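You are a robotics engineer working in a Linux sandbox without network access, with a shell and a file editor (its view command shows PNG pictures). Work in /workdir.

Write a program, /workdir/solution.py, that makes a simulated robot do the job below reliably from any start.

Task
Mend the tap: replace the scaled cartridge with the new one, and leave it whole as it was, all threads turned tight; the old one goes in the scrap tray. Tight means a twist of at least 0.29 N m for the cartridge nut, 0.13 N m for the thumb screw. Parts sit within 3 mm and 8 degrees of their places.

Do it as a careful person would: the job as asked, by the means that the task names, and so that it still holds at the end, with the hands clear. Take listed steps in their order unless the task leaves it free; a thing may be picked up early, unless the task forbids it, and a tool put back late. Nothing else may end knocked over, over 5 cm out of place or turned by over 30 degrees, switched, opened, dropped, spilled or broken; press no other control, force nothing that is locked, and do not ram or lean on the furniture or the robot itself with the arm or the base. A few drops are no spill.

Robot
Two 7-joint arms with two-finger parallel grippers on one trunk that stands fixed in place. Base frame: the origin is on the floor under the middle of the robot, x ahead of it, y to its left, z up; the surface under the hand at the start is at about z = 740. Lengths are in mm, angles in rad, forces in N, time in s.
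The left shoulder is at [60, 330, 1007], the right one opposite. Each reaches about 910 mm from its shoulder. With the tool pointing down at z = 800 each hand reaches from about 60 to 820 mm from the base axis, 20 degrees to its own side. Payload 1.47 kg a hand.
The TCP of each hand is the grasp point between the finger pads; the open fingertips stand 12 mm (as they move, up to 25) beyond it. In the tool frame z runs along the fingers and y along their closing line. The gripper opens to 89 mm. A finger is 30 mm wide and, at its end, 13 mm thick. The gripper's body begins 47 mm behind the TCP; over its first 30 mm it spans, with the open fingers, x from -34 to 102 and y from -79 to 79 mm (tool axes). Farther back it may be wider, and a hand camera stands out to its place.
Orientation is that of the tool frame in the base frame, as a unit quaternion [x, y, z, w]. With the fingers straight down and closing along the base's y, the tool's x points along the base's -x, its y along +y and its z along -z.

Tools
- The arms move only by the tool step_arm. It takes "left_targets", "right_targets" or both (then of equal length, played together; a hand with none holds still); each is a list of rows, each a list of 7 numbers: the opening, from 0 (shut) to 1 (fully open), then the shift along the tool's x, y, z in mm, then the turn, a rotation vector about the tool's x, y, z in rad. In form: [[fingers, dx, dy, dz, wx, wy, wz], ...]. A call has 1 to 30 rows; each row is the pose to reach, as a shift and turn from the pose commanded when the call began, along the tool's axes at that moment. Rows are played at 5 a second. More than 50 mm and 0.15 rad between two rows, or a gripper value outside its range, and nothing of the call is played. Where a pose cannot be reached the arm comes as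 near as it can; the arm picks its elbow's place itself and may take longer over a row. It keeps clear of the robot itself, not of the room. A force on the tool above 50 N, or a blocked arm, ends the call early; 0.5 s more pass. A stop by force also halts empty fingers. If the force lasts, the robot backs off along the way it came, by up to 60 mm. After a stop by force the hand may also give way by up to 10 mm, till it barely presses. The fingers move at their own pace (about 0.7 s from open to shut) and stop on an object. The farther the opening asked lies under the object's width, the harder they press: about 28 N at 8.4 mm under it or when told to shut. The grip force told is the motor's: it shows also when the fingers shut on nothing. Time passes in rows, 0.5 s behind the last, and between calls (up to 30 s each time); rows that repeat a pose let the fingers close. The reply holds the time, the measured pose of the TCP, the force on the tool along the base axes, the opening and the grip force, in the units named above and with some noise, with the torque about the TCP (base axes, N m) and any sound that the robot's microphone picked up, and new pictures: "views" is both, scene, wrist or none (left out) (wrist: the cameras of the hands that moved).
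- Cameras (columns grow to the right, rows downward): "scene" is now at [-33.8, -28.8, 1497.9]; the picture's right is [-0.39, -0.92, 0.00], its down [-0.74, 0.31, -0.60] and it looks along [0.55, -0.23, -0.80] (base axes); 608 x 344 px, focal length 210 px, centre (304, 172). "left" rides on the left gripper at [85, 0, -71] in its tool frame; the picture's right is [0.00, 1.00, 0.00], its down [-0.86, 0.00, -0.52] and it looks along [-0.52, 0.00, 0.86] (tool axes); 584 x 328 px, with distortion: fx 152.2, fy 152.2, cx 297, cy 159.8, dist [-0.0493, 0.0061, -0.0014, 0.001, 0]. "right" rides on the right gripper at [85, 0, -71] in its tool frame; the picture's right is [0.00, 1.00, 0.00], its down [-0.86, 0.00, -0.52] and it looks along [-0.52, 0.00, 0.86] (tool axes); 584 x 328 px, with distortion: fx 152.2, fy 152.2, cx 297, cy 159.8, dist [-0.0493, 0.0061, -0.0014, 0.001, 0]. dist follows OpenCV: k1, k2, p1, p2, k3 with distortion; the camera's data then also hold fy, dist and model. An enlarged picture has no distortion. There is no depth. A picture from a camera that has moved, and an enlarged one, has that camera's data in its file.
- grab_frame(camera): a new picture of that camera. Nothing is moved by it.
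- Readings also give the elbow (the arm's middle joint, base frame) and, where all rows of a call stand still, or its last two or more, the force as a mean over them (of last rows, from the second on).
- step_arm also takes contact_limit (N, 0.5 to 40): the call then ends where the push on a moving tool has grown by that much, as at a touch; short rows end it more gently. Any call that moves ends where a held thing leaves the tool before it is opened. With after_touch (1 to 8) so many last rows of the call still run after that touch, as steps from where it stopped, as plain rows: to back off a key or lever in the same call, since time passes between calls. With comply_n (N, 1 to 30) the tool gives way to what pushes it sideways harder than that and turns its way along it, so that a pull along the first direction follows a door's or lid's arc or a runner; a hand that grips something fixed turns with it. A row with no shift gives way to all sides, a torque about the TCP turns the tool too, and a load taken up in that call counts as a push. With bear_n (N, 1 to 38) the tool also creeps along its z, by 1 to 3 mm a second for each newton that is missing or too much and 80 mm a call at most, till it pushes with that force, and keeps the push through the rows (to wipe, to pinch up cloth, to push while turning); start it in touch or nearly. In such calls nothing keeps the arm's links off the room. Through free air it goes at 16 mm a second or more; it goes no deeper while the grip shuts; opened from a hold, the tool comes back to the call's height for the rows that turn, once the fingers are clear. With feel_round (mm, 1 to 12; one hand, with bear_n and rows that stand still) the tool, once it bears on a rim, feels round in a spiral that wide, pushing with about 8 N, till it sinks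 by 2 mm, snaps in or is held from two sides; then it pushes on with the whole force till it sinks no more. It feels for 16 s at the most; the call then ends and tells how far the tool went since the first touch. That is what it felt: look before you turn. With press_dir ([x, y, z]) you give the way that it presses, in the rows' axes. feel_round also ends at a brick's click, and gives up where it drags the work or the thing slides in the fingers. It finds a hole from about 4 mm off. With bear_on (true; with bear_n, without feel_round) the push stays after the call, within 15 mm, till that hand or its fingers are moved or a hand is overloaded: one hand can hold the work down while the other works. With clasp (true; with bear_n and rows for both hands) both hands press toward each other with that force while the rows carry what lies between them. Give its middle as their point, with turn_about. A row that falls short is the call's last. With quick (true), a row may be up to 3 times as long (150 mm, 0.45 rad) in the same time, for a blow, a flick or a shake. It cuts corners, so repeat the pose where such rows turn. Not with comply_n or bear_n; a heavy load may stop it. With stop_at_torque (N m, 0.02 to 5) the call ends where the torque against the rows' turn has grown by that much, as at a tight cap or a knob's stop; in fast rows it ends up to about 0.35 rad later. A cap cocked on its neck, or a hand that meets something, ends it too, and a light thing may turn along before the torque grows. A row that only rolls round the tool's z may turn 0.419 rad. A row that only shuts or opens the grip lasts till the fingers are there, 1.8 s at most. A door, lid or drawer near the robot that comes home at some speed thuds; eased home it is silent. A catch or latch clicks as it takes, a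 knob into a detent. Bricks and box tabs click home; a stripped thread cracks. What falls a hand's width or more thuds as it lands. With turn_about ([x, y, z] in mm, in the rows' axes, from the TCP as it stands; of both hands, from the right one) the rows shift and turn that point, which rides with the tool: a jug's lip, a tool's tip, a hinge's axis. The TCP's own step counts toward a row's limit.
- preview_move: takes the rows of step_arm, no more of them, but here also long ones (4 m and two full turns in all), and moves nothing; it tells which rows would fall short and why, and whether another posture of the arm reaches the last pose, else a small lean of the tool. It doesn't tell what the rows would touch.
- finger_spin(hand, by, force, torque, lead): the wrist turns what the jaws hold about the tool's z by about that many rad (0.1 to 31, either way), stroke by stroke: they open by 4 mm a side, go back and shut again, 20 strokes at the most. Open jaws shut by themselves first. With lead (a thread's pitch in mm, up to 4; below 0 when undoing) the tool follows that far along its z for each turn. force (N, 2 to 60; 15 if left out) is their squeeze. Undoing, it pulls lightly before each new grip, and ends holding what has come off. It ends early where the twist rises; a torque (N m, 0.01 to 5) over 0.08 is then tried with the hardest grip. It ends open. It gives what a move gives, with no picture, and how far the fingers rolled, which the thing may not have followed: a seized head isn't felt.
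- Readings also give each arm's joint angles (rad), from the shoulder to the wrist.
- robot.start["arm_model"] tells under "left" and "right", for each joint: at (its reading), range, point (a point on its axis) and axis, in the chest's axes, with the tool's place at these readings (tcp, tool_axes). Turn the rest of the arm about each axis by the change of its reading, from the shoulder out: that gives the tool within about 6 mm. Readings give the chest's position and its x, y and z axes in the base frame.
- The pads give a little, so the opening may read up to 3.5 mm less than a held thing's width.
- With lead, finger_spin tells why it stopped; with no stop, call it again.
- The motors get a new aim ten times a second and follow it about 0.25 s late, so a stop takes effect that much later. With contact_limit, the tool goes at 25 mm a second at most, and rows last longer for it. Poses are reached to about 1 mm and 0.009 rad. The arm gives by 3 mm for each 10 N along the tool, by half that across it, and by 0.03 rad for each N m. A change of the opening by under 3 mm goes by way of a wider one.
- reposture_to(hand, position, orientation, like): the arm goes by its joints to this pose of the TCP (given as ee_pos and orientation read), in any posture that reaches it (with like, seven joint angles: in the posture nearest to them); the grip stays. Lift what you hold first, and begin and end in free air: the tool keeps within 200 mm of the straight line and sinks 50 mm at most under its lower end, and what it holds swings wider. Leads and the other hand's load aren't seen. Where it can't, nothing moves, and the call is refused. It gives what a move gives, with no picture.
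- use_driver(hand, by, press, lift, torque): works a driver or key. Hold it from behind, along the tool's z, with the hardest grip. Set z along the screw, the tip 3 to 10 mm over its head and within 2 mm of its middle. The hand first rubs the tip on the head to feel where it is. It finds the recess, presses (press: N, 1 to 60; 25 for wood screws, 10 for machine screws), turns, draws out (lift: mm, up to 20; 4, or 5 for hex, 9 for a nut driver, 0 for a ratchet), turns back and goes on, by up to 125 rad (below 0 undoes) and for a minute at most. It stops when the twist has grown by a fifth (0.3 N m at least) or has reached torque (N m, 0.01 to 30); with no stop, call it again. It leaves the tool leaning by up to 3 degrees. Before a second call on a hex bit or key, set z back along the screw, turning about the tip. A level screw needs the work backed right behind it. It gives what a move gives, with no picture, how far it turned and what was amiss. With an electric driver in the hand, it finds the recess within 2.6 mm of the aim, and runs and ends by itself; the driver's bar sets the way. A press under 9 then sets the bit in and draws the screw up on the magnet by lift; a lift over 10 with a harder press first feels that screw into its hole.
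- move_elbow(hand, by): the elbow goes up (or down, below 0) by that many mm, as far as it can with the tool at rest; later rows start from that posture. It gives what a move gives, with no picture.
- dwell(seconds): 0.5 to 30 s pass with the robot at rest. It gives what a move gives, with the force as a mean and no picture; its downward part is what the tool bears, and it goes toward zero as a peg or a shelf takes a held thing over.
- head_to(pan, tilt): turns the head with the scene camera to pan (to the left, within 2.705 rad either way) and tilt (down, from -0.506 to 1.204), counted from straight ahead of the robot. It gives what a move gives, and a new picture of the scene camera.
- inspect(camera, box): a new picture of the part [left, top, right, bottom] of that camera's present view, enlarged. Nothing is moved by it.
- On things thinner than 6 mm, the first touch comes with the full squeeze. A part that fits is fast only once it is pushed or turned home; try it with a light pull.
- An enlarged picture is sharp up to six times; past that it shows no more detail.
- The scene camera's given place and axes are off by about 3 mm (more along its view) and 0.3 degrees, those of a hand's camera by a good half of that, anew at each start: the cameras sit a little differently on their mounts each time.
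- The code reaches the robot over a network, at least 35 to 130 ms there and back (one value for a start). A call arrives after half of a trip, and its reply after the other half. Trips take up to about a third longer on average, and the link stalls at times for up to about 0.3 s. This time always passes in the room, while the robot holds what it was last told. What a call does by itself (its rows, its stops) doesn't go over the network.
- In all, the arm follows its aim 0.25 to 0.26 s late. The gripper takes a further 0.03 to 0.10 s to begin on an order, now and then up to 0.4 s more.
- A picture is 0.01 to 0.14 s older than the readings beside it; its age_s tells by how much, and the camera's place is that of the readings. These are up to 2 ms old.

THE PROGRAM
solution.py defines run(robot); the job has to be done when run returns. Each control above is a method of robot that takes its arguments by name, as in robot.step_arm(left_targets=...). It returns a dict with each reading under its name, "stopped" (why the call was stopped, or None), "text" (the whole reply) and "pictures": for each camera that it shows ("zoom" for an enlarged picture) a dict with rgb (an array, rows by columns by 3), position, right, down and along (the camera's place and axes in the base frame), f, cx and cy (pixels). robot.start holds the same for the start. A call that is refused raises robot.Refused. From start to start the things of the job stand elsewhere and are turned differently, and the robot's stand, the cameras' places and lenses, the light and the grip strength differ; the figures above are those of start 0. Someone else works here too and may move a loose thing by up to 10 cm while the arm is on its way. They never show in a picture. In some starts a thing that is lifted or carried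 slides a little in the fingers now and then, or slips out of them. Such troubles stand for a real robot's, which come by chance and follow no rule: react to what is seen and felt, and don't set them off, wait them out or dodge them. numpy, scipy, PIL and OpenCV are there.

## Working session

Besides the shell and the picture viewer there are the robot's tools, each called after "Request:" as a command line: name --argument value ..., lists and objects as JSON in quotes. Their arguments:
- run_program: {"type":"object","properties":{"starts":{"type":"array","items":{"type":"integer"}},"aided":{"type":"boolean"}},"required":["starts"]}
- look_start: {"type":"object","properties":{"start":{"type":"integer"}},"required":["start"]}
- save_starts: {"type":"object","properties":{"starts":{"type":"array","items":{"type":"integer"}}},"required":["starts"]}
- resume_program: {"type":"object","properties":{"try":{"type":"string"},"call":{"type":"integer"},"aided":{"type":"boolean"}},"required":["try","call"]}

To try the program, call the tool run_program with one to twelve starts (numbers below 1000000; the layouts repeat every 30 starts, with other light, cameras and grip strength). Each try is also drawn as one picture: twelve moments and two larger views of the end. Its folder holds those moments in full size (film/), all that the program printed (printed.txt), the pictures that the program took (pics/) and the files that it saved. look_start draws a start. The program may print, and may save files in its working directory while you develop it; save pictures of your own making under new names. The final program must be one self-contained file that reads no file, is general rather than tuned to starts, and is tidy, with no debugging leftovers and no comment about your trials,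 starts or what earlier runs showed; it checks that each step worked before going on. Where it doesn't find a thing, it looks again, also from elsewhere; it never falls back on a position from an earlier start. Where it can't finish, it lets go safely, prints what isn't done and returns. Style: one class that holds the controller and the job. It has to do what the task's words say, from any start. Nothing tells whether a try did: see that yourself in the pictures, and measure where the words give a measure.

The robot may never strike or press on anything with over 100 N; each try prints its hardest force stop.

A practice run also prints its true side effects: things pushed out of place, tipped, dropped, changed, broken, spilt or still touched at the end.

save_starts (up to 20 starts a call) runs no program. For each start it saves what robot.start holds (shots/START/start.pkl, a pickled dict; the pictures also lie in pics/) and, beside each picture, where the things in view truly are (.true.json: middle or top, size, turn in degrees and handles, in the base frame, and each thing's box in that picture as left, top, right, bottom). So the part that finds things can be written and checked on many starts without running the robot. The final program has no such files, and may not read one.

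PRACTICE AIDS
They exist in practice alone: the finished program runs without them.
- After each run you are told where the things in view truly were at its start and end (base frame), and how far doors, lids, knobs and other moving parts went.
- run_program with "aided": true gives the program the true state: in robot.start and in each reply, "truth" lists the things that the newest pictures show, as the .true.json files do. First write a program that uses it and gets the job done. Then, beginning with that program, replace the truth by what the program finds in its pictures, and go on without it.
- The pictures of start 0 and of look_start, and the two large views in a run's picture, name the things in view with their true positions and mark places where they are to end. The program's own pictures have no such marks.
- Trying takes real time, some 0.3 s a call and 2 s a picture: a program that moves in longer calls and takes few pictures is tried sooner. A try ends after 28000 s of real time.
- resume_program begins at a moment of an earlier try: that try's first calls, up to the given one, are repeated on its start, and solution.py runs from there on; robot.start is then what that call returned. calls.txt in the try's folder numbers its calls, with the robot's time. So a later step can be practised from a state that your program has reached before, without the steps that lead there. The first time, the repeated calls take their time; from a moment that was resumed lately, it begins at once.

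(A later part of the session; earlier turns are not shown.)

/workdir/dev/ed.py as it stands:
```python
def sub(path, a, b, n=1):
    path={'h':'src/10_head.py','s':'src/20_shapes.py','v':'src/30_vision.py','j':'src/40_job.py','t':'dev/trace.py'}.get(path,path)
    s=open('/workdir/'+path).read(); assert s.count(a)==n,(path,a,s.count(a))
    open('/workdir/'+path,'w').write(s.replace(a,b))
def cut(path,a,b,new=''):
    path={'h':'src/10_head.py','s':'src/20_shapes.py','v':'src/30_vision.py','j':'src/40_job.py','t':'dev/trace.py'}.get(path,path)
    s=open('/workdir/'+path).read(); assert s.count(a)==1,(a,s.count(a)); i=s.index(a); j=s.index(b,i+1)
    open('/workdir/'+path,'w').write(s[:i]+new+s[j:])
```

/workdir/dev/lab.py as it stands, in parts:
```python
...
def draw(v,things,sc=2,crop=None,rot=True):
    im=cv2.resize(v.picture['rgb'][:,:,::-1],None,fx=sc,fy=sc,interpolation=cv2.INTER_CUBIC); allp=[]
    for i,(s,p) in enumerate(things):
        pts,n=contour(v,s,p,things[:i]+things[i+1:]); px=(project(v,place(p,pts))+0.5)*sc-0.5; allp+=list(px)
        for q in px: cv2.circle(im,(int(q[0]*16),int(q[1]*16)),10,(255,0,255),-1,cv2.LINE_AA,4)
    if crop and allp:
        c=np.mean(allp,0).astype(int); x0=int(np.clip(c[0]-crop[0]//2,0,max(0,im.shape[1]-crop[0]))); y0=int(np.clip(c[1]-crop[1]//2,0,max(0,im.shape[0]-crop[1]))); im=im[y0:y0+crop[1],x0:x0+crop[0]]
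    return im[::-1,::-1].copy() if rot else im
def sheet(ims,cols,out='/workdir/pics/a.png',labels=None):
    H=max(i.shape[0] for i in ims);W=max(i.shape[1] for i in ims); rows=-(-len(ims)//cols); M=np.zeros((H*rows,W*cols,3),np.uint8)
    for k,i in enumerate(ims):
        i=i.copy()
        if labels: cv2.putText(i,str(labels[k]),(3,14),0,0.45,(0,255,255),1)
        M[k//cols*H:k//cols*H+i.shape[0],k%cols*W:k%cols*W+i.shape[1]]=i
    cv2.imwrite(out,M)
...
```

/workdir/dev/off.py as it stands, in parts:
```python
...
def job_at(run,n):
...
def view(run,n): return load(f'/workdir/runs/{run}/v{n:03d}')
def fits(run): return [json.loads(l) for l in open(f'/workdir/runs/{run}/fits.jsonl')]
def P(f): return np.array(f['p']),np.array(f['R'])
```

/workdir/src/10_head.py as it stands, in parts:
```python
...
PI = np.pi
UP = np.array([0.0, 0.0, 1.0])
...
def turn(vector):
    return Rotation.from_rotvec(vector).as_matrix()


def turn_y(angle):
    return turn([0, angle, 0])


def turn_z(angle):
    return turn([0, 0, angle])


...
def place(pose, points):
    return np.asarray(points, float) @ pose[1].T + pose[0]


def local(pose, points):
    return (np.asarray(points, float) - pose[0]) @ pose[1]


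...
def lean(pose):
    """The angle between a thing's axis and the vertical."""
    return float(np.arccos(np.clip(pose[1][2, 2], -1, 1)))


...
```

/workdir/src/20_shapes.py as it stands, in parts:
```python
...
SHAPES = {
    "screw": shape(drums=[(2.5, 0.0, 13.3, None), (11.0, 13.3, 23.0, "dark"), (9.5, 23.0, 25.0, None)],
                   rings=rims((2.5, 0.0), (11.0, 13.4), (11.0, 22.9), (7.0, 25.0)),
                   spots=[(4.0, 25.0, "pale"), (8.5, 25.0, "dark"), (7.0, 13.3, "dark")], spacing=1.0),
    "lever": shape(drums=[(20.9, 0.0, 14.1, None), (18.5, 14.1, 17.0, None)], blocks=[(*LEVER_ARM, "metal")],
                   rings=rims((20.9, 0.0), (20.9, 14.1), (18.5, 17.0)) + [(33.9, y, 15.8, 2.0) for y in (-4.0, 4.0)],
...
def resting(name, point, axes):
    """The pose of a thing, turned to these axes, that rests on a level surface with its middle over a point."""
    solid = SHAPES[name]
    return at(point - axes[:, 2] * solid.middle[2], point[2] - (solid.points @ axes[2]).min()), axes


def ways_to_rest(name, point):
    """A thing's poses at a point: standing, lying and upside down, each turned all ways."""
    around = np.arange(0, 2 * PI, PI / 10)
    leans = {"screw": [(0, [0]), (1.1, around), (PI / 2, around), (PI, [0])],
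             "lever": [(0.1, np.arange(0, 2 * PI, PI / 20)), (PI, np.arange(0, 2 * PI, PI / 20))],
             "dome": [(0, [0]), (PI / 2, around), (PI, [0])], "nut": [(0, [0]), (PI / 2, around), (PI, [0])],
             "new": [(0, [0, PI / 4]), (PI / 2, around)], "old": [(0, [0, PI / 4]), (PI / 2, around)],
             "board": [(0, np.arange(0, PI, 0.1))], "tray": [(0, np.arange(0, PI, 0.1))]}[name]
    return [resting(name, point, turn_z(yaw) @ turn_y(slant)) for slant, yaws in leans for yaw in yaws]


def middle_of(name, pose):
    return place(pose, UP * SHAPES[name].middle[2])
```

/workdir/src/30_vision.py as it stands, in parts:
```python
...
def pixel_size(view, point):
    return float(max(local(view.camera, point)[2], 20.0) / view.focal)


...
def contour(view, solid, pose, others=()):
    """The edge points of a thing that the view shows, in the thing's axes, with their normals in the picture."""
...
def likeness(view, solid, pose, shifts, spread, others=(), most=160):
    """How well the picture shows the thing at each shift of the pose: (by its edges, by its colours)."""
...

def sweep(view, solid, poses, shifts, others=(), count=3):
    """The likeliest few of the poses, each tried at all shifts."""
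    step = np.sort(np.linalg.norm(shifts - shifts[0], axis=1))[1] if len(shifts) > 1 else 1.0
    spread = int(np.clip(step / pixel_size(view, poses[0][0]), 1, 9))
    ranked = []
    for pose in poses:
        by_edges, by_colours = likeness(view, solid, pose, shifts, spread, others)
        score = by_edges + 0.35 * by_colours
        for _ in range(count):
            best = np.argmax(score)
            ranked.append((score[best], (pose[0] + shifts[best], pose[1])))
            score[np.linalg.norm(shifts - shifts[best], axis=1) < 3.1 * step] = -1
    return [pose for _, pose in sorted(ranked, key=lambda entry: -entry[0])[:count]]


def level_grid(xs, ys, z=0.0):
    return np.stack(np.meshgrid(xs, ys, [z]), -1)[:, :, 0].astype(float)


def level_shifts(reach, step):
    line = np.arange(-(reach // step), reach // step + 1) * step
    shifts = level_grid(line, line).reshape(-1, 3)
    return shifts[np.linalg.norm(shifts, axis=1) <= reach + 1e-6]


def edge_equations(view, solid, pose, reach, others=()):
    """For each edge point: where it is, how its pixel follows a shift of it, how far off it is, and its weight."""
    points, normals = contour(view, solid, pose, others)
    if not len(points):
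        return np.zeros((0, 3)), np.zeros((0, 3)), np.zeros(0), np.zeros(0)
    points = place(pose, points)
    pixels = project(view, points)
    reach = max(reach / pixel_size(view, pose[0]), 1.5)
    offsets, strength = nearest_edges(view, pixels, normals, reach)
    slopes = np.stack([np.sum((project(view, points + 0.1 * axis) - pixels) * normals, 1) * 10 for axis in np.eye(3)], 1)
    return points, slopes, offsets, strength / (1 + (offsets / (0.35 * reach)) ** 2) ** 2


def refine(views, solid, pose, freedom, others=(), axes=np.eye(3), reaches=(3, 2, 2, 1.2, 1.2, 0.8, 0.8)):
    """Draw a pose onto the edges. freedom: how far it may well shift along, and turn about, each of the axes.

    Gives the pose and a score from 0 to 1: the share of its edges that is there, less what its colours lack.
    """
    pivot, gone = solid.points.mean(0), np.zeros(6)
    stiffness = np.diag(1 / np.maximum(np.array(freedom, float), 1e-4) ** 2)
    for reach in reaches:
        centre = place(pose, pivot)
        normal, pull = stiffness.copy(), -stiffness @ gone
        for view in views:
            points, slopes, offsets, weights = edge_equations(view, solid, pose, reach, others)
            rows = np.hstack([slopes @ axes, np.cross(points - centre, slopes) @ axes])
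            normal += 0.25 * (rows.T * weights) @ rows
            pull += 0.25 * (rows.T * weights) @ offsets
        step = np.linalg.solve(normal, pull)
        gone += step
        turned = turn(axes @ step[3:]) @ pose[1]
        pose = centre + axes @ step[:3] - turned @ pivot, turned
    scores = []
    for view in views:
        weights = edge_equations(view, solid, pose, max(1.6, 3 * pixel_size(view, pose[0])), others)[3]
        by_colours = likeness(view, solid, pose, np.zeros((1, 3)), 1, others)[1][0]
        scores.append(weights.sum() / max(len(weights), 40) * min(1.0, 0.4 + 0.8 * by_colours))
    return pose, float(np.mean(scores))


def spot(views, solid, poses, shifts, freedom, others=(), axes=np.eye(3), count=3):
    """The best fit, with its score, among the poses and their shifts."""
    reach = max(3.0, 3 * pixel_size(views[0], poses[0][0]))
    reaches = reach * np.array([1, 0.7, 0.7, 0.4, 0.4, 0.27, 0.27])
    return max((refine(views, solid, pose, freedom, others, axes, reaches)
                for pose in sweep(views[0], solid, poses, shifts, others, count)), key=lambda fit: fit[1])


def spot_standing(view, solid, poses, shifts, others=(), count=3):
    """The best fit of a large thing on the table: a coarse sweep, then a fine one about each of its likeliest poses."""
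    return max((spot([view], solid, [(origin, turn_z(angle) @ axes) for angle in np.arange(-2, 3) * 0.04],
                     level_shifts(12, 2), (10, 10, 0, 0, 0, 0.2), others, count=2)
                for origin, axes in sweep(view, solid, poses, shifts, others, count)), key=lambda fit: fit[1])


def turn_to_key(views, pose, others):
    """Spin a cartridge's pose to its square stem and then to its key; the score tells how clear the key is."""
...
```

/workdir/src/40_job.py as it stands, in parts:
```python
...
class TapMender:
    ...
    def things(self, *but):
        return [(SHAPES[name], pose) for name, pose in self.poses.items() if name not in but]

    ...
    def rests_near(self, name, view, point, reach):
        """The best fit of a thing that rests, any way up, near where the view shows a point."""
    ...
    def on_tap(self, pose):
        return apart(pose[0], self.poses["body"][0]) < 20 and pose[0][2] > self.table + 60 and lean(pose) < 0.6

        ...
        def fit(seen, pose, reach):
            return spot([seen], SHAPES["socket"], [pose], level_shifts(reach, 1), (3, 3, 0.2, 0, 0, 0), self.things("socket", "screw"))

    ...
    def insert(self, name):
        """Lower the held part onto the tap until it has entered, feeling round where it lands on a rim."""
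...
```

```bash
cd /workdir && cat dev/trace.py dev/drop.py dev/off.py dev/lab.py dev/ed.py dev/sum.py dev/lg.sh dev/mont.py; nproc; free -g
```

```text
# ======================= development tracing =======================
import json, time, traceback, functools
np.set_printoptions(precision=1, suppress=True, linewidth=200)
TRUE = {'screw':'thumb screw','lever':'tap lever','dome':'cover dome','nut':'cartridge nut','new':'new cartridge','old':'scaled cartridge','tray':'scrap tray','board':'tap kit board'}
LOG = open('log.txt','w',buffering=1); G = SimpleNamespace(job=None,depth=0,n=0,truth={},view=None,fresh={},hook=None,limit=2500)
def log(*a): print('%4.0f'%(G.job.state['t'] if G.job else 0),' '*G.depth+' '.join(str(x) for x in a),file=LOG)
def note(rep):
    for t in rep.get('truth') or []: G.truth[t['name']]=t; G.fresh[t['name']]=G.n
def fmt(x):
    if isinstance(x,tuple) and len(x)==2 and isinstance(x[1],np.ndarray) and x[1].shape==(3,3):
        return '(%s ln%.2f x%.2f z%.2f)'%(np.asarray(x[0]),lean(x),bearing(x[1][:,0]),bearing(x[1][:,2]))
    if isinstance(x,(float,np.floating)): return '%.2f'%x
    if isinstance(x,(list,tuple)): return '['+' '.join(fmt(y) for y in x)+']'
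    if isinstance(x,SimpleNamespace): return 'v%d'%getattr(x,'n',-1)
    return str(x)
def versus(name,pose):
    t=G.truth.get(TRUE.get(name))
    if not t or pose is None: return ''
    c=place(pose,{'lever':[34,0,8.5],'new':[1.5,0,33],'old':[1.5,0,33],'screw':[0,0,12.5],'dome':[0,0,18],'nut':[0,0,11],'tray':[0,0,15],'board':[0,0,14.5]}[name])
    return 'ERR%s tilt %d/%d dyaw %d age %d'%(c-t['centre'],np.degrees(lean(pose)),t['tilt'],np.degrees(wrap(bearing(pose[1][:,0])-np.radians(t['yaw']-90))),G.n-G.fresh[TRUE[name]])
_spot=spot
def spot(views,solid,poses,shifts,*a,**k):
    t0=time.process_time(); r=_spot(views,solid,poses,shifts,*a,**k); name=next((n for n,s in SHAPES.items() if s is solid),'stem')
    if G.depth>=0 and not getattr(G,'quiet',0): log('spot',name,fmt(views),len(poses),fmt(r),versus(name,r[0]) if name in TRUE else '','%.1fs'%(time.process_time()-t0))
    FITS.write(json.dumps(dict(name=name,views=[getattr(v,'n',-1) for v in views],p=np.asarray(r[0][0]).tolist(),R=r[0][1].tolist(),score=r[1]))+'\n')
    return r
FITS=open('fits.jsonl','w',buffering=1)
_key=turn_to_key
def turn_to_key(*a):
    r=_key(*a); log('key',fmt(r),versus('new',r[0])); return r
def traced(name):
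    f=getattr(TapMender,name)
    @functools.wraps(f)
    def g(self,*a,**k):
        log('>',name,self.hand[0],*[fmt(x) for x in a if name!='is_bare']); G.depth+=1
        if name=='calibrate': G.quiet=1
        try: r=f(self,*a,**k)
        except Exception as e:
            G.depth-=1; G.quiet=0; log('!',name,repr(e)[:200]); raise
        G.depth-=1; extra=''
        if name=='calibrate': G.quiet=0; extra=fmt(self.poses['body'])+str(self.mounts[self.hand]*[1,1,1,1e3,1e3,1e3])+versus('screw',self.poses['screw'])
        if name=='in_hand': extra=fmt(self.grasp)+versus(self.held,chain(self.tool(),self.grasp))
        if name in('locate','examine'): extra=versus(a[0],r)
        if r is not None or extra: log('<',name,fmt(r),extra)
        return r
    setattr(TapMender,name,g)
for _n in 'survey calibrate prepare set_aside unwind put_in_socket put_in_tray scrap_old put_on locate examine fallen_on_tap in_hand pick_up lift let_go set_down park lower_into find_socket park_screw unscrew pull_tight twist_now screw_home insert sits make_safe is_bare find_tray'.split():
    if hasattr(TapMender,_n): traced(_n)
_call=TapMender.call
def call(self,control,**k):
    G.job=self
    if self.state['t']>G.limit: raise SystemError('too long')
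    r=_call(self,control,**k); note(r); h=self.hand; rows=k.get(h+'_targets')
    ex={a:b for a,b in r.items() if a not in('stopped','text','t','pictures','truth') and not a.startswith(('left_','right_','chest','head')) and 'allow a turn' not in a}
    s=self.stance(); G.prev=getattr(G,'want',None)
    if control!='dwell': log('.',control if not rows else len(rows),h[0],s[:3],'t%.2f y%.2f'%(np.hypot(*s[3:5]),s[5]),np.array(self.reading('joint angles')),'F',self.reading('ft_force'),'Mz',self.reading('moment')[2],'w',self.reading('width'),self.reading('grasp_force'),
        {a:b for a,b in k.items() if a not in (h+'_targets','views')} or '',(r['stopped'] or '')[:100],str(ex)[:300] if ex else '')
    if G.hook: G.hook(self)
    return r
TapMender.call=call
_picture=TapMender.picture
def picture(self,*a):
    robot=self.robot
    class Spy:
        def inspect(s,**k): r=robot.inspect(**k); G.n+=1; note(r); s.truth=r.get('truth'); return r
    self.robot=spy=Spy()
    try: v=_picture(self,*a)
    finally: self.robot=robot
    v.n=G.n; d={x:(b.tolist() if hasattr(b,'tolist') else b) for x,b in v.picture.items() if x!='rgb'}
    d.update(hand=self.hand,truth=spy.truth,tcp=v.tool[0].tolist(),quat=self.reading('orientation'),width=v.opening,mount=self.mounts[self.hand].tolist(),
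             poses={n:[np.asarray(p[0]).tolist(),p[1].tolist()] for n,p in self.poses.items()},held=self.held,grasp=self.held and [self.grasp[0].tolist(),self.grasp[1].tolist()])
    cv2.imwrite('v%03d.png'%G.n,v.picture['rgb'][:,:,::-1]); json.dump(d,open('v%03d.json'%G.n,'w')); return v
TapMender.picture=picture
def run(robot):
    note(robot.start); t0=time.process_time()
    try:
        job=TapMender(robot); G.job=job
        globals().get('experiment',TapMender.work)(job)
    except Exception: log(traceback.format_exc()); print(traceback.format_exc()[-400:])
    print('t %.0f cpu %.0f pics %d'%(job.state['t'],time.process_time()-t0,G.n))


G.limit = 2300; G.rng = np.random.default_rng(); G.dropped = {}; G.chance = 0.035
_play = TapMender.play
def play(self, stances, **guards):
    if self.held and not guards and len(stances) > 4 and G.dropped.get(self.held, 0) < 1 and self.state['t'] < 1500:
        hit = np.flatnonzero(G.rng.random(min(len(stances), 27)) < G.chance)
        if len(hit):
            k = hit[0]; G.dropped[self.held] = G.dropped.get(self.held, 0) + 1; name = self.held
            batch = (list(stances) + stances[-1:] * 3)[:k + 3]; rows = self.rows(batch)
            for row in rows[k:]: row[0] = (PARTS[name].width + 8) / FULL_OPENING
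            self.call("step_arm", **{f"{self.hand}_targets": rows}, views="none"); self.follow(batch[-1], True)
            self.call("dwell", seconds=1.5)
            self.last_seen[name] = place(self.tool(), self.grasp[0]); self.held = None
            note(self.robot.grab_frame(camera='scene')); t = G.truth[TRUE[name]]
            log('DROP', name, 'from', self.last_seen[name], 'to', t['centre'], 'tilt', t['tilt'], 'tap', self.poses['body'][0])
            raise RuntimeError("dropped " + name)
    return _play(self, stances, **guards)
TapMender.play = play
exec(open('/workdir/dev/lab.py').read())
exec(open('/workdir/src/40_job.py').read())
import pickle
def job_at(run,n):
    s=int(run.split('start')[1])%30
    R=SimpleNamespace(start=pickle.load(open(f'/workdir/shots/{s}/start.pkl','rb')))
    job=TapMender(R); d=json.load(open(f'/workdir/runs/{run}/v{n:03d}.json')); job.hand=d['hand']
    job.poses={k:(np.array(p),np.array(r)) for k,(p,r) in d['poses'].items()}; job.table=job.poses['body'][0][2]
    job.held=d['held']; job.grasp=d['grasp'] and tuple(np.array(x) for x in d['grasp']); job.mounts[job.hand]=np.array(d['mount'])
    job.state[job.hand+'_ee_pos']=d['tcp']; job.state[job.hand+'_orientation']=d['quat']; job.state[job.hand+'_width']=d['width']
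    job.aims[job.hand]=job.stance_for(job.tool())
    return job
def view(run,n): return load(f'/workdir/runs/{run}/v{n:03d}')
def fits(run): return [json.loads(l) for l in open(f'/workdir/runs/{run}/fits.jsonl')]
def P(f): return np.array(f['p']),np.array(f['R'])
import json,glob,os,sys
for f in sorted(glob.glob('/workdir/src/[1-3]*.py')): exec(open(f).read())
def load(path,mount=np.zeros(6)):
    path=path[:-4] if path.endswith('.png') else path
    d=json.load(open(path+'.json')); d['rgb']=cv2.imread(path+'.png')[:,:,::-1].copy()
    T=(np.array(d['tcp']),Rotation.from_quat(d['quat']).as_matrix())
    mount=np.array(d['mount']) if 'mount' in d else np.r_[local(T,d['position'])+mount[:3],mount[3:]]
    v=make_view(d,T,d['width'],mount)
    v.truth={t['name']:t for t in d.get('truth') or []}; v.path=path; return v
def draw(v,things,sc=2,crop=None,rot=True):
    im=cv2.resize(v.picture['rgb'][:,:,::-1],None,fx=sc,fy=sc,interpolation=cv2.INTER_CUBIC); allp=[]
    for i,(s,p) in enumerate(things):
        pts,n=contour(v,s,p,things[:i]+things[i+1:]); px=(project(v,place(p,pts))+0.5)*sc-0.5; allp+=list(px)
        for q in px: cv2.circle(im,(int(q[0]*16),int(q[1]*16)),10,(255,0,255),-1,cv2.LINE_AA,4)
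    if crop and allp:
        c=np.mean(allp,0).astype(int); x0=int(np.clip(c[0]-crop[0]//2,0,max(0,im.shape[1]-crop[0]))); y0=int(np.clip(c[1]-crop[1]//2,0,max(0,im.shape[0]-crop[1]))); im=im[y0:y0+crop[1],x0:x0+crop[0]]
    return im[::-1,::-1].copy() if rot else im
def sheet(ims,cols,out='/workdir/pics/a.png',labels=None):
    H=max(i.shape[0] for i in ims);W=max(i.shape[1] for i in ims); rows=-(-len(ims)//cols); M=np.zeros((H*rows,W*cols,3),np.uint8)
    for k,i in enumerate(ims):
        i=i.copy()
        if labels: cv2.putText(i,str(labels[k]),(3,14),0,0.45,(0,255,255),1)
        M[k//cols*H:k//cols*H+i.shape[0],k%cols*W:k%cols*W+i.shape[1]]=i
    cv2.imwrite(out,M)
np.set_printoptions(precision=2,suppress=True,linewidth=170)
def sub(path, a, b, n=1):
    path={'h':'src/10_head.py','s':'src/20_shapes.py','v':'src/30_vision.py','j':'src/40_job.py','t':'dev/trace.py'}.get(path,path)
    s=open('/workdir/'+path).read(); assert s.count(a)==n,(path,a,s.count(a))
    open('/workdir/'+path,'w').write(s.replace(a,b))
def cut(path,a,b,new=''):
    path={'h':'src/10_head.py','s':'src/20_shapes.py','v':'src/30_vision.py','j':'src/40_job.py','t':'dev/trace.py'}.get(path,path)
    s=open('/workdir/'+path).read(); assert s.count(a)==1,(a,s.count(a)); i=s.index(a); j=s.index(b,i+1)
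    open('/workdir/'+path,'w').write(s[:i]+new+s[j:])
import sys,re,glob,numpy as np
for f in sorted(glob.glob(f'/workdir/runs/{sys.argv[1]}_start*/log.txt')):
    L=open(f).read().split('\n'); q=[np.array(m[1].split(),float) for l in L for m in [re.search(r' y\S+ \[([^\]]*)\] F',l)] if m]
    q=np.array(q); errs=[l for l in L if re.match(r'\s*\d+ ! ',l) or 'DROP' in l]
    print(f.split('/')[-2],'max q2 %.1f q3 %.1f'%(np.abs(q[:,1]).max(),np.abs(q[:,2]).max()),'unwind',sum('> unwind' in l for l in L),'oor',sum('out of reach' in l and 'move_elbow' not in l for l in L),'picks',sum('> pick_up' in l for l in L),'feel',sum('feel_round' in l for l in L),'lower',sum('> lower_into' in l for l in L), open(f.replace('log.txt','printed.txt')).read().strip().split('\n')[-2][:60])
    for e in errs: print('    ',re.sub(r'\s+',' ',e).replace('RuntimeError','')[:150])
#!/bin/bash
# lg.sh run from to [grep -v pattern]
awk -v a=$2 -v b=$3 '$1>=a && $1<=b' /workdir/runs/$1/log.txt | sed -e 's/the force on the tool changed by as much as was asked.*/TOUCH/' -e "s/{'contact_limit': \([0-9.]*\)}/cl\1/" -e 's/stopped in row \([0-9]*\) ([a-z]* hand):/r\1/' -e 's/ tilt / t/' -e 's/ age 0//' -e 's/  */ /g' -e 's/\[ /[/g' -e "s/left hand out of reach, approached as far as the arm can/OOR/" | grep -v "${4:-^$}" | cut -c1-${W:-190}
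import sys,cv2,numpy as np,os,glob
# usage: mont.py out cols scale files...  (prefix r: rotates by 180)
out,cols,sc=sys.argv[1],int(sys.argv[2]),float(sys.argv[3]); ims=[]
for a in sys.argv[4:]:
  rot=a.startswith('r:'); a=a[2:] if rot else a
  for f in sorted(glob.glob(a)):
    im=cv2.imread(f)
    if rot: im=im[::-1,::-1]
    im=cv2.resize(im,None,fx=sc,fy=sc,interpolation=cv2.INTER_CUBIC if sc>=1 else cv2.INTER_AREA)
    cv2.putText(im,os.path.basename(f)[:-4],(3,14),0,0.45,(0,255,255),1); ims.append(im)
H=max(i.shape[0] for i in ims);W=max(i.shape[1] for i in ims)
rows=-(-len(ims)//cols); M=np.zeros((H*rows,W*cols,3),np.uint8)
for k,i in enumerate(ims): M[k//cols*H:k//cols*H+i.shape[0],k%cols*W:k%cols*W+i.shape[1]]=i
cv2.imwrite(out,M)
2
               total        used        free      shared  buff/cache   available
Mem:               3           0           3           0           0           3
Swap:              0           0           0
```

```bash
cd /workdir && cat > dev/pairs.py <<'EOF'
exec(open('/workdir/dev/off.py').read())
import re
TRUE = {'screw':'thumb screw','lever':'tap lever','dome':'cover dome','nut':'cartridge nut','new':'new cartridge','old':'scaled cartridge'}
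def pairs(pat):
    out=[]
    for f in sorted(glob.glob(f'/workdir/runs/{pat}_start*/fits.jsonl')):
        run=f.split('/')[-2]; seen=set()
        for l in open(f):
            d=json.loads(l)
            if d['name'] in TRUE and len(d['views'])==2 and tuple(d['views']) not in seen:
                seen.add(tuple(d['views'])); out.append((run,d['name'],d['views'][::-1],P(d),d['score']))
    return out
def truth(run,name,vs):
    for n in vs[::-1]:
        t=view(run,n).truth.get(TRUE[name])
        if t: return t
def err(name,pose,t):
    if not t: return 'no truth'
    c=place(pose,{'lever':[34,0,8.5],'new':[1.5,0,33],'old':[1.5,0,33],'screw':[0,0,12.5],'dome':[0,0,18],'nut':[0,0,11]}[name])
    return 'e%.1f t%d/%d'%(np.linalg.norm(c-t['centre']),np.degrees(lean(pose)),t['tilt'])
if __name__=='__main__':
    for run,name,vs,p,s in pairs(sys.argv[1]):
        t=truth(run,name,vs); print(run,name,vs,'%.2f'%s,err(name,p,t),t and np.array(t['centre']))
EOF
python3 dev/pairs.py 022
```

```text
022_start1 new [20, 21] 0.36 e2.5 t0/0 [623. 206. 787.]
022_start1 lever [34, 35] 0.33 e3.0 t8/6 [475. -22. 747.]
022_start1 dome [80, 81] 0.12 e108.6 t89/1 [511. -99. 846.]
022_start1 dome [151, 152] 0.16 e85.8 t91/0 [ 511. -100.  847.]
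022_start1 dome [165, 166] 0.17 e131.0 t88/0 [ 511. -100.  847.]
022_start1 dome [190, 191] 0.15 e106.2 t90/0 [ 498. -112.  846.]
022_start1 dome [197, 198] 0.16 e87.0 t90/0 [ 498. -112.  846.]
022_start1 dome [205, 206] 0.18 e92.6 t86/0 [ 498. -112.  846.]
022_start1 dome [230, 231] 0.17 e70.3 t93/0 [ 498. -112.  846.]
022_start1 dome [266, 267] 0.18 e76.3 t91/0 [ 498. -112.  846.]
022_start1 dome [308, 309] 0.13 e108.6 t89/0 [ 498. -112.  846.]
022_start10 new [20, 21] 0.50 e2.4 t0/0 [606. 207. 787.]
022_start10 lever [34, 35] 0.63 e0.4 t5/6 [369. -74. 747.]
022_start10 dome [38, 39] 0.58 e0.9 t0/0 [547.   0. 846.]
022_start10 nut [47, 48] 0.49 e1.2 t178/180 [ 428. -188.  751.]
022_start10 nut [51, 52] 0.45 e2.0 t90/90 [379. 136. 763.]
022_start10 screw [82, 83] 0.63 e2.0 t56/56 [ 546. -133.  752.]
022_start10 screw [84, 85] 0.60 e1.6 t55/56 [ 546. -133.  752.]
022_start10 screw [86, 87] 0.71 e1.8 t56/56 [ 546. -133.  752.]
022_start10 screw [88, 89] 0.62 e1.6 t56/56 [ 546. -133.  752.]
022_start10 screw [90, 91] 0.74 e1.7 t56/56 [ 546. -133.  752.]
022_start10 screw [92, 93] 0.64 e0.9 t55/56 [ 546. -133.  752.]
022_start10 screw [94, 95] 0.56 e1.3 t55/56 [ 546. -133.  752.]
022_start12 new [20, 21] 0.44 e1.8 t0/0 [482. 131. 787.]
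022_start12 lever [33, 34] 0.59 e0.6 t6/6 [ 420. -106.  747.]
022_start12 dome [41, 42] 0.54 e0.8 t0/0 [ 474. -196.  758.]
022_start12 nut [47, 48] 0.60 e1.8 t0/180 [466.  20. 751.]
022_start12 old [58, 59] 0.34 e3.4 t0/0 [ 609. -182.  777.]
022_start12 new [65, 66] 0.47 e2.6 t0/0 [482. 130. 787.]
022_start13 new [20, 21] 0.45 e0.9 t0/0 [470. 218. 787.]
022_start13 lever [33, 34] 0.18 e61.4 t179/179 [ 452. -178.  748.]
022_start13 lever [35, 36] 0.37 e1.7 t179/179 [ 452. -178.  748.]
022_start13 lever [39, 40] 0.43 e1.4 t178/179 [418. -28. 748.]
022_start13 lever [47, 48] 0.27 e1.5 t177/179 [418. -28. 748.]
022_start13 lever [51, 52] 0.28 e39.0 t177/6 [421. -28. 747.]
022_start13 lever [59, 60] 0.58 e0.6 t5/6 [421. -28. 747.]
022_start13 nut [70, 71] 0.61 e0.6 t0/0 [ 447. -236.  751.]
022_start13 old [303, 304] 0.19 e415.4 t95/0 [ 595. -100.  848.]
022_start13 old [305, 306] 0.14 e400.7 t88/0 [ 595. -100.  848.]
022_start13 old [337, 338] 0.18 e158.9 t89/0 [ 596. -100.  848.]
022_start14 new [26, 27] 0.54 e1.7 t0/0 [740. 251. 773.]
022_start14 old [251, 252] 0.18 e7.5 t88/56 [ 653. -231.  777.]
022_start14 old [303, 304] 0.19 e24.3 t89/56 [ 653. -231.  777.]
022_start16 new [20, 21] 0.41 e3.4 t0/0 [555. 231. 787.]
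022_start16 old [49, 50] 0.26 e5.8 t85/76 [ 568. -364.  768.]
022_start16 old [61, 62] 0.27 e3.9 t94/76 [ 568. -364.  768.]
022_start16 old [78, 79] 0.31 e4.3 t87/76 [ 568. -364.  768.]
022_start16 dome [91, 92] 0.51 e0.8 t0/0 [ 518. -186.  758.]
022_start16 screw [116, 117] 0.51 e1.0 t90/90 [584.  43. 751.]
022_start16 screw [120, 121] 0.58 e0.6 t91/90 [ 517. -181.  751.]
022_start18 new [20, 21] 0.44 e1.8 t0/0 [449. 230. 787.]
022_start18 screw [41, 42] 0.21 e152.7 t55/0 [350. 174. 769.]
022_start18 screw [43, 44] 0.16 e320.0 t88/0 [350. 174. 769.]
022_start18 screw [57, 58] 0.72 e0.6 t0/0 [350. 174. 769.]
022_start18 lever [66, 67] 0.16 e13.7 t3/90 [218. -11. 753.]
022_start18 lever [80, 81] 0.24 e260.1 t178/90 [218. -11. 753.]
022_start18 lever [82, 83] 0.25 e207.4 t177/90 [218. -11. 753.]
022_start18 lever [110, 111] 0.23 e256.6 t177/90 [218. -11. 753.]
022_start18 lever [131, 132] 0.18 e164.8 t175/90 [218. -11. 753.]
022_start18 lever [133, 134] 0.24 e168.5 t174/90 [218. -11. 753.]
022_start18 lever [141, 142] 0.27 e240.0 t178/90 [218. -11. 753.]
022_start18 lever [143, 144] 0.08 e209.7 t176/90 [218. -11. 753.]
022_start18 lever [165, 166] 0.22 e168.7 t177/90 [218. -11. 753.]
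022_start18 lever [167, 168] 0.21 e7.8 t176/90 [218. -11. 753.]
022_start18 lever [175, 176] 0.25 e244.2 t178/90 [218. -11. 753.]
022_start18 lever [177, 178] 0.23 e210.4 t175/90 [218. -11. 753.]
022_start18 lever [191, 192] 0.17 e8.2 t9/90 [218. -11. 753.]
022_start18 lever [205, 206] 0.27 e241.1 t177/90 [218. -11. 753.]
022_start18 lever [207, 208] 0.25 e214.4 t176/90 [218. -11. 753.]
022_start18 lever [217, 218] 0.19 e14.9 t179/90 [218. -11. 753.]
022_start18 lever [232, 233] 0.26 e238.2 t178/90 [218. -11. 753.]
022_start18 lever [234, 235] 0.17 e226.5 t178/90 [218. -11. 753.]
022_start18 lever [251, 252] 0.22 e230.4 t177/90 [218. -11. 753.]
022_start18 lever [259, 260] 0.24 e240.3 t178/90 [218. -11. 753.]
022_start18 lever [261, 262] 0.20 e342.3 t177/90 [218. -11. 753.]
022_start18 lever [268, 269] 0.28 e197.4 t170/90 [218. -11. 753.]
022_start18 lever [276, 277] 0.22 e40.1 t172/90 [218. -11. 753.]
022_start18 lever [278, 279] 0.17 e8.7 t5/90 [218. -11. 753.]
022_start18 lever [286, 287] 0.25 e168.1 t175/90 [218. -11. 753.]
022_start18 lever [294, 295] 0.26 e237.3 t178/90 [218. -11. 753.]
022_start18 lever [296, 297] 0.24 e211.4 t175/90 [218. -11. 753.]
022_start18 lever [311, 312] 0.24 e225.9 t177/90 [218. -11. 753.]
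022_start18 lever [318, 319] 0.17 e217.8 t174/90 [218. -11. 753.]
022_start18 lever [320, 321] 0.18 e207.8 t177/90 [218. -11. 753.]
022_start18 lever [341, 342] 0.24 e167.8 t175/90 [218. -11. 753.]
022_start18 lever [349, 350] 0.27 e238.7 t179/90 [218. -11. 753.]
022_start18 lever [351, 352] 0.24 e210.4 t175/90 [218. -11. 753.]
022_start18 lever [362, 363] 0.21 e37.0 t175/90 [218. -11. 753.]
022_start18 lever [370, 371] 0.23 e168.6 t175/90 [218. -11. 753.]
022_start18 lever [378, 379] 0.32 e223.5 t175/90 [218. -11. 753.]
022_start18 lever [380, 381] 0.19 e209.6 t175/90 [218. -11. 753.]
022_start18 lever [389, 390] 0.20 e3.0 t177/90 [218. -11. 753.]
022_start18 lever [404, 405] 0.24 e239.5 t176/90 [218. -11. 753.]
022_start18 lever [406, 407] 0.22 e223.5 t177/90 [218. -11. 753.]
022_start18 lever [415, 416] 0.17 e2.2 t177/90 [218. -11. 753.]
022_start19 new [20, 21] 0.57 e0.8 t0/0 [626. 467. 773.]
022_start19 dome [35, 36] 0.59 e0.6 t0/0 [412. 145. 758.]
022_start19 old [45, 46] 0.36 e2.5 t2/0 [546. 100. 848.]
022_start19 old [49, 50] 0.36 e3.7 t0/0 [ 578. -108.  777.]
022_start19 new [56, 57] 0.51 e2.7 t0/0 [625. 467. 773.]
022_start19 nut [65, 66] 0.51 e0.5 t0/0 [456. -52. 751.]
022_start19 screw [79, 80] 0.55 e1.2 t91/90 [488. 193. 751.]
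022_start19 screw [83, 84] 0.64 e1.2 t91/90 [442. -34. 751.]
022_start2 new [18, 19] 0.46 e3.1 t0/0 [312. 196. 773.]
022_start2 screw [33, 34] 0.21 e579.8 t56/90 [530. 623. 751.]
022_start2 screw [57, 58] 0.22 e639.3 t55/90 [530. 623. 751.]
022_start2 screw [59, 60] 0.16 e659.8 t85/90 [530. 623. 751.]
022_start2 screw [82, 83] 0.22 e642.5 t56/90 [530. 623. 751.]
022_start2 screw [84, 85] 0.17 e645.6 t85/90 [530. 623. 751.]
022_start2 screw [107, 108] 0.23 e616.5 t55/90 [530. 623. 751.]
022_start2 screw [109, 110] 0.19 e635.1 t87/90 [530. 623. 751.]
022_start2 screw [132, 133] 0.23 e622.2 t55/90 [530. 623. 751.]
022_start2 screw [134, 135] 0.22 e627.5 t86/90 [530. 623. 751.]
022_start2 screw [156, 157] 0.22 e642.2 t56/90 [530. 623. 751.]
022_start2 screw [158, 159] 0.19 e609.1 t84/90 [530. 623. 751.]
022_start2 screw [182, 183] 0.22 e650.1 t56/90 [530. 623. 751.]
022_start2 screw [184, 185] 0.18 e605.9 t84/90 [530. 623. 751.]
022_start2 screw [207, 208] 0.21 e631.9 t56/90 [530. 623. 751.]
022_start2 screw [209, 210] 0.20 e629.2 t85/90 [530. 623. 751.]
022_start2 screw [216, 217] 0.22 e583.2 t89/90 [530. 623. 751.]
022_start2 screw [234, 235] 0.21 e642.6 t55/90 [530. 623. 751.]
022_start2 screw [243, 244] 0.13 e574.4 t87/90 [530. 623. 751.]
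022_start2 screw [262, 263] 0.22 e633.9 t55/90 [530. 623. 751.]
022_start2 screw [264, 265] 0.19 e612.9 t85/90 [530. 623. 751.]
022_start2 screw [285, 286] 0.21 e648.2 t55/90 [530. 623. 751.]
022_start2 screw [310, 311] 0.21 e637.2 t56/90 [530. 623. 751.]
022_start2 screw [333, 334] 0.21 e643.1 t55/90 [530. 623. 751.]
022_start2 screw [335, 336] 0.19 e622.9 t85/90 [530. 623. 751.]
022_start2 screw [356, 357] 0.21 e640.8 t55/90 [530. 623. 751.]
022_start2 screw [358, 359] 0.20 e598.3 t85/90 [530. 623. 751.]
022_start21 new [20, 21] 0.45 e3.5 t1/0 [464. 352. 773.]
022_start21 screw [31, 32] 0.52 e2.1 t0/0 [348. 155. 769.]
022_start21 lever [40, 41] 0.16 e25.3 t176/6 [333. -68. 747.]
022_start21 lever [42, 43] 0.50 e2.4 t6/6 [333. -68. 747.]
022_start21 nut [51, 52] 0.45 e91.7 t170/0 [497.   0. 847.]
022_start21 nut [53, 54] 0.46 e92.4 t162/0 [497.   0. 847.]
022_start21 nut [55, 56] 0.42 e93.9 t162/0 [497.   0. 847.]
022_start21 nut [57, 58] 0.46 e92.0 t157/0 [497.   0. 847.]
022_start21 nut [59, 60] 0.31 e90.3 t159/0 [497.   0. 847.]
022_start21 nut [61, 62] 0.45 e92.2 t165/0 [497.   0. 847.]
022_start21 nut [63, 64] 0.49 e92.5 t163/0 [497.   0. 847.]
022_start6 new [26, 27] 0.36 e2.6 t0/0 [461. 290. 787.]
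022_start6 dome [41, 42] 0.44 e0.5 t0/0 [446.  40. 758.]
022_start6 nut [50, 51] 0.71 e0.5 t0/0 [ 610. -138.  751.]
022_start6 new [57, 58] 0.36 e1.2 t0/0 [461. 290. 787.]
022_start6 new [64, 65] 0.21 e96.5 t91/29 [607.  -6. 866.]
022_start6 new [83, 84] 0.20 e82.9 t88/28 [605.  -6. 867.]
022_start6 new [85, 86] 0.24 e79.5 t88/29 [605.  -7. 866.]
022_start6 new [105, 106] 0.15 e75.7 t1/26 [606.  -7. 866.]
022_start6 new [107, 108] 0.30 e80.7 t89/18 [604.   0. 867.]
022_start6 new [127, 128] 0.28 e71.1 t90/3 [597.   0. 856.]
022_start6 new [145, 146] 0.35 e2.5 t3/3 [597.   0. 856.]
022_start9 new [20, 21] 0.35 e2.7 t1/0 [389. 299. 787.]
022_start9 nut [39, 40] 0.71 e0.5 t0/0 [350.  74. 751.]
022_start9 old [45, 46] 0.26 e1.6 t0/0 [ 567. -234.  777.]
022_start9 old [53, 54] 0.27 e2.5 t0/0 [ 567. -234.  777.]
022_start9 old [61, 62] 0.32 e2.4 t0/0 [ 567. -234.  777.]
022_start9 new [68, 69] 0.47 e3.3 t0/0 [415. 223. 787.]
022_start9 lever [86, 87] 0.57 e1.2 t7/7 [452. -49. 764.]
```

```bash
cd /workdir && cat > dev/t8.py <<'EOF'
exec(open('/workdir/dev/pairs.py').read().split("if __name__")[0])
from collections import defaultdict
acc=defaultdict(list); col=defaultdict(list); ims=[]; labs=[]
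for run,name,vs,p,s in pairs('02[12]'):
    t=truth(run,name,vs); e=err(name,p,t)
    if not t or float(e.split()[0][1:])>3.6 or abs(np.degrees(lean(p))-t['tilt'])>8: continue
    job=job_at(run,vs[1]); others=job.things(name); solid=SHAPES[name]
    views=[view(run,n) for n in vs]
    p,s=refine(views,solid,p,(1,1,1,.05,.05,.05),others)
    if name in('new','old') and lean(p)<.4: p=turn_to_key(views,p,others)[0]
    for v in views:
        pts,sl,off,w=edge_equations(v,solid,p,max(1.6,3*pixel_size(v,p[0])),others); q=local(p,pts)
        for a,b in zip(q,w):
            r=np.hypot(a[0],a[1]); hit=np.abs(solid.points-a).sum(1).min()<1e-3
            if name=='lever' and r>21: key=('arm',round(a[2]) if hit else 0) if abs(a[1])>8 or a[0]>80 else ('dots',)
            elif r<6.9 and name in('new','old','lever') and abs(r-2.6)>.01: key=('sq',round(a[2]) if a[2] in(0,) or abs(a[2]-round(a[2]))<1e-3 and round(a[2]) in(0,17,51,66) else 'up')
            else: key=(round(r,1),round(a[2],1) if hit else 'side')
            acc[name,lean(p)>2,key].append(b)
        col[name].append(likeness(v,solid,p,np.zeros((1,3)),1,others)[1][0])
        if name=='old' and len(ims)<8: ims.append(draw(v,[],sc=1)); labs.append(f'{run} {s:.2f}')
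for k in sorted(acc,key=str): 
    if len(acc[k])>25: print(k,len(acc[k]),'%.2f'%np.mean(acc[k]))
for k in col: print(k,np.percentile(col[k],[0,10,50,90]))
sheet([cv2.resize(i,None,fx=.65,fy=.65) for i in ims],4,labels=labs)
EOF
python3 dev/t8.py
```

```text
('dome', False, (np.float64(12.8), np.float64(35.6))) 501 0.81
('dome', False, (np.float64(20.3), np.float64(34.2))) 840 0.65
('dome', False, (np.float64(25.0), 'side')) 400 0.44
('dome', False, (np.float64(25.0), np.float64(0.0))) 462 0.58
('dome', False, (np.float64(25.0), np.float64(29.6))) 1036 0.34
('lever', False, ('arm', 16)) 1141 0.45
('lever', False, ('arm', 9)) 472 0.55
('lever', False, ('dots',)) 288 0.54
('lever', False, ('sq', 17)) 288 0.75
('lever', False, (np.float64(18.5), np.float64(17.0))) 924 0.64
('lever', False, (np.float64(20.9), 'side')) 193 0.46
('lever', False, (np.float64(20.9), np.float64(0.0))) 421 0.30
('lever', False, (np.float64(20.9), np.float64(14.1))) 912 0.65
('lever', True, ('arm', 16)) 264 0.22
('lever', True, ('arm', 9)) 590 0.36
('lever', True, ('sq', 0)) 144 0.44
('lever', True, (np.float64(20.9), 'side')) 105 0.28
('lever', True, (np.float64(20.9), np.float64(0.0))) 522 0.63
('lever', True, (np.float64(20.9), np.float64(14.1))) 204 0.22
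('new', False, ('sq', 'up')) 1637 0.58
('new', False, ('sq', 51)) 578 0.64
('new', False, ('sq', 66)) 1011 0.55
('new', False, (np.float64(11.7), np.float64(50.8))) 2127 0.37
('new', False, (np.float64(12.0), 'side')) 910 0.57
('new', False, (np.float64(12.0), np.float64(37.3))) 1301 0.51
('new', False, (np.float64(16.8), np.float64(37.2))) 2586 0.50
('new', False, (np.float64(17.0), 'side')) 2463 0.56
('new', False, (np.float64(17.0), np.float64(0.5))) 1801 0.51
('new', False, (np.float64(17.0), np.float64(7.0))) 1764 0.44
('new', False, (np.float64(2.6), np.float64(66.0))) 582 0.51
('nut', False, (np.float64(12.6), np.float64(22.0))) 480 0.81
('nut', False, (np.float64(21.7), np.float64(22.0))) 847 0.80
('nut', False, (np.float64(22.7), 'side')) 280 0.49
('nut', False, (np.float64(22.7), np.float64(0.2))) 443 0.71
('nut', False, (np.float64(22.7), np.float64(21.0))) 885 0.72
('nut', True, (np.float64(20.0), np.float64(0.0))) 166 0.64
('nut', True, (np.float64(22.7), 'side')) 56 0.55
('nut', True, (np.float64(22.7), np.float64(0.2))) 190 0.77
('nut', True, (np.float64(22.7), np.float64(21.0))) 89 0.70
('old', False, ('sq', 'up')) 558 0.45
('old', False, ('sq', 51)) 186 0.31
('old', False, ('sq', 66)) 360 0.51
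('old', False, (np.float64(11.7), np.float64(50.8))) 731 0.29
('old', False, (np.float64(12.0), 'side')) 324 0.34
('old', False, (np.float64(12.0), np.float64(37.3))) 480 0.54
('old', False, (np.float64(16.8), np.float64(37.2))) 917 0.34
('old', False, (np.float64(17.0), 'side')) 684 0.40
('old', False, (np.float64(17.0), np.float64(0.5))) 345 0.42
('old', False, (np.float64(17.0), np.float64(7.0))) 476 0.27
('old', False, (np.float64(2.6), np.float64(66.0))) 216 0.40
('screw', False, (np.float64(11.0), 'side')) 520 0.75
('screw', False, (np.float64(11.0), np.float64(13.4))) 1099 0.72
('screw', False, (np.float64(11.0), np.float64(22.9))) 1428 0.63
('screw', False, (np.float64(2.5), 'side')) 302 0.61
('screw', False, (np.float64(2.5), np.float64(0.0))) 178 0.29
('screw', False, (np.float64(7.0), np.float64(25.0))) 910 0.89
new [0.37 0.47 0.74 0.93]
old [0.4  0.47 0.62 0.98]
lever [0.76 0.78 0.88 0.98]
dome [0.91 0.93 1.   1.  ]
nut [0.   0.24 0.62 1.  ]
screw [0.35 0.42 0.7  0.88]
```

View /workdir/pics/a.png

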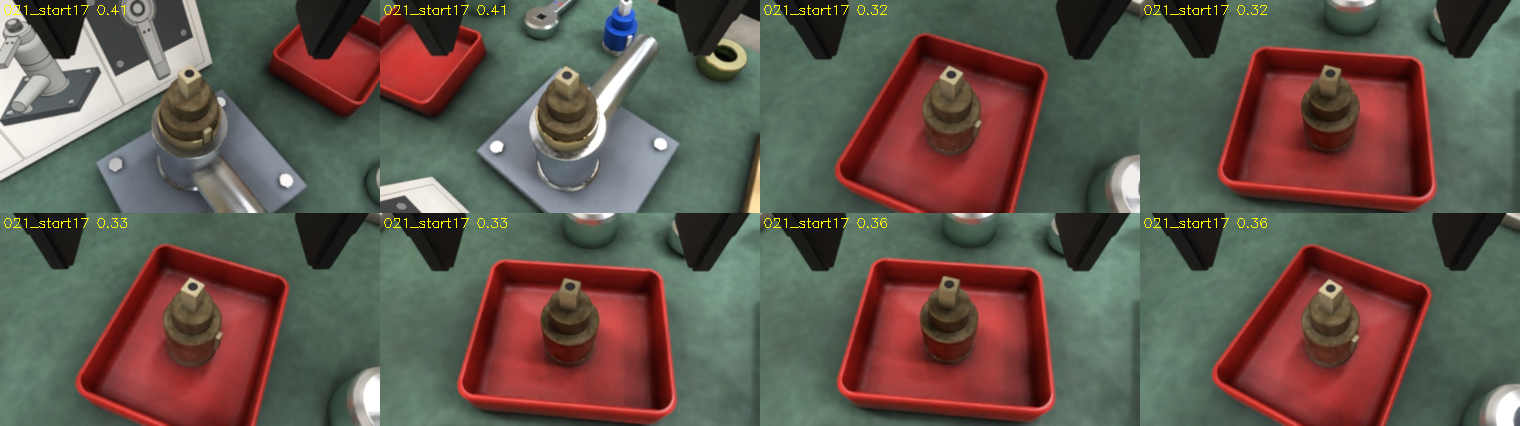

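```bash
cd /workdir && rm -rf src_bak2 && cp -r src src_bak2 && python3 - <<'EOF'
import sys; sys.path.insert(0,'dev')
from ed import *
cut('s','def ways_to_rest','def middle_of','''def ways_to_rest(name, point):
    """A thing's poses at a point: standing, leaning, lying and upside down, each turned all ways."""
    if name in ("board", "tray"):
        turns = [turn_z(yaw) for yaw in np.arange(0, PI, 0.1)]
    elif name == "lever":
        turns = [turn_z(yaw) @ turn_y(dip) @ turn([roll, 0, 0]) for yaw in np.arange(40) * PI / 20
                 for roll, dip in ((0, 0.1), (PI / 2, 0.14), (-PI / 2, 0.14), (PI, 0))]
    else:
        turns = [np.eye(3), turn_z(PI / 4), turn_y(PI)]
        turns += [turn_z(yaw) @ turn_y(slant) for slant, count in ((0.5, 10), (1.05, 20), (PI / 2, 20), (2.3, 14))
                  for yaw in np.arange(count) * 2 * PI / count]
    return [resting(name, point, axes) for axes in turns]


''')
cut('v','def sweep(','def level_grid','''def sweep(views, solid, poses, shifts, others=(), count=3):
    """The likeliest few of the poses, each tried at all shifts."""
    step = np.sort(np.linalg.norm(shifts - shifts[0], axis=1))[1] if len(shifts) > 1 else 1.0
    spreads = [int(np.clip(step / pixel_size(view, poses[0][0]), 1, 9)) for view in views]
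    ranked = []
    for pose in poses:
        by_edges, by_colours = np.sum([likeness(view, solid, pose, shifts, spread, others)
                                       for view, spread in zip(views, spreads)], axis=0)
        score = by_edges + 0.35 * by_colours
        for _ in range(count):
            best = np.argmax(score)
            ranked.append((score[best], (pose[0] + shifts[best], pose[1])))
            score[np.linalg.norm(shifts - shifts[best], axis=1) < 3.1 * step] = -1
    return [pose for _, pose in sorted(ranked, key=lambda entry: -entry[0])[:count]]


''')
sub('v','for pose in sweep(views[0], solid,','for pose in sweep(views, solid,')
sub('v','in sweep(view, solid, poses, shifts, others, count))','in sweep([view], solid, poses, shifts, others, count))')
sub('v','''def edge_equations(''','''def space_shifts(reach, step):
    shifts = (np.arange(-reach, reach + 1, step)[:, None, None] * UP + level_shifts(reach, step)).reshape(-1, 3)
    return shifts[np.linalg.norm(shifts, axis=1) <= reach + step / 2]


def edge_equations(''')
sub('v','''        scores.append(weights.sum() / max(len(weights), 40) * min(1.0, 0.4 + 0.8 * by_colours))
''','''        expected = max(len(weights), 0.6 * len(contour(view, solid, pose)[0]), 40)
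        scores.append(weights.sum() / expected * min(1.0, 0.4 + 0.8 * by_colours))
''')
sub('v','''def turn_to_key(''','''def spot_any_way(views, name, centre, others):
    """The best fit of a part that has its middle near a point, however it is turned; this takes two views."""
    solid = SHAPES[name]
    poses = [(centre - axes @ solid.middle, axes) for _, axes in ways_to_rest(name, centre)]
    fits = [spot(views, solid, [pose], space_shifts(3, 1.5), (5, 5, 5, 0.3, 0.3, 0.3), others, count=1)
            for pose in sweep(views, solid, poses, space_shifts(15, 3), others, count=12)]
    return max((refine(views, solid, pose, (3, 3, 3, 0.2, 0.2, 0.2), others)
                for pose, _ in sorted(fits, key=lambda fit: -fit[1])[:4]), key=lambda fit: fit[1])


def turn_to_key(''')
EOF
cat > dev/t9.py <<'EOF'
exec(open('/workdir/dev/pairs.py').read().split("if __name__")[0])
import time,pickle
out=[]; last={}
L=pairs('022'); part=int(sys.argv[1])
for k,(run,name,vs,p,s) in enumerate(L):
    t=truth(run,name,vs); key=(run,name,tuple(np.round(p[0]/25)))
    last[key]=last.get(key,0)+1
    if last[key]>2 or k%2!=part: continue
    job=job_at(run,vs[1]); others=job.things(name); solid=SHAPES[name]
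    views=[view(run,n) for n in vs]; t0=time.time()
    a,sa=job.rests_near(name,views[0],place(p,solid.middle)+[5,-5,0],20) if not job.on_tap(p) else (p,0)
    b,sb=spot_any_way(views[::-1],name,place(a,solid.middle),others)
    out.append((run,name,vs,b,sb,t))
    print(run[4:],name,vs[0],'was %.2f'%s,err(name,p,t),'| %.2f'%sa,err(name,a,t),'| %.2f'%sb,err(name,b,t),'%.0fs'%(time.time()-t0),flush=True)
pickle.dump(out,open(f'/tmp/t9_{part}.pkl','wb'))
EOF
export OMP_NUM_THREADS=1; (python3 dev/t9.py 0 > /tmp/a0 2>&1 &  python3 dev/t9.py 1 > /tmp/a1 2>&1; wait); cat /tmp/a0 /tmp/a1 | sed 's/start//' | sort -k2,2 -k1,1n -k3,3n
```

```text
Still running in the background as job /tmp/bash_jobs.1000/0863a0e30c41 (pid 4964).
```

```bash
wc -l /tmp/a0 /tmp/a1; tail -n 5 /tmp/a0
```

```text
  33 /tmp/a0
  32 /tmp/a1
  65 total
start18 lever 131 was 0.18 e164.8 t175/90 | 0.19 e161.0 t177/90 | 0.21 e164.8 t178/90 25s
start18 lever 165 was 0.22 e168.7 t177/90 | 0.00 e186.7 t89/90 | 0.09 e173.1 t7/90 26s
start18 lever 191 was 0.17 e8.2 t9/90 | 0.56 e4.7 t88/90 | 0.49 e1.7 t88/90 25s
start18 lever 207 was 0.25 e214.4 t176/90 | 0.24 e209.6 t175/90 | 0.26 e214.0 t86/90 25s
start18 lever 251 was 0.22 e230.4 t177/90 | 0.24 e232.9 t178/90 | 0.25 e231.8 t91/90 27s
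```

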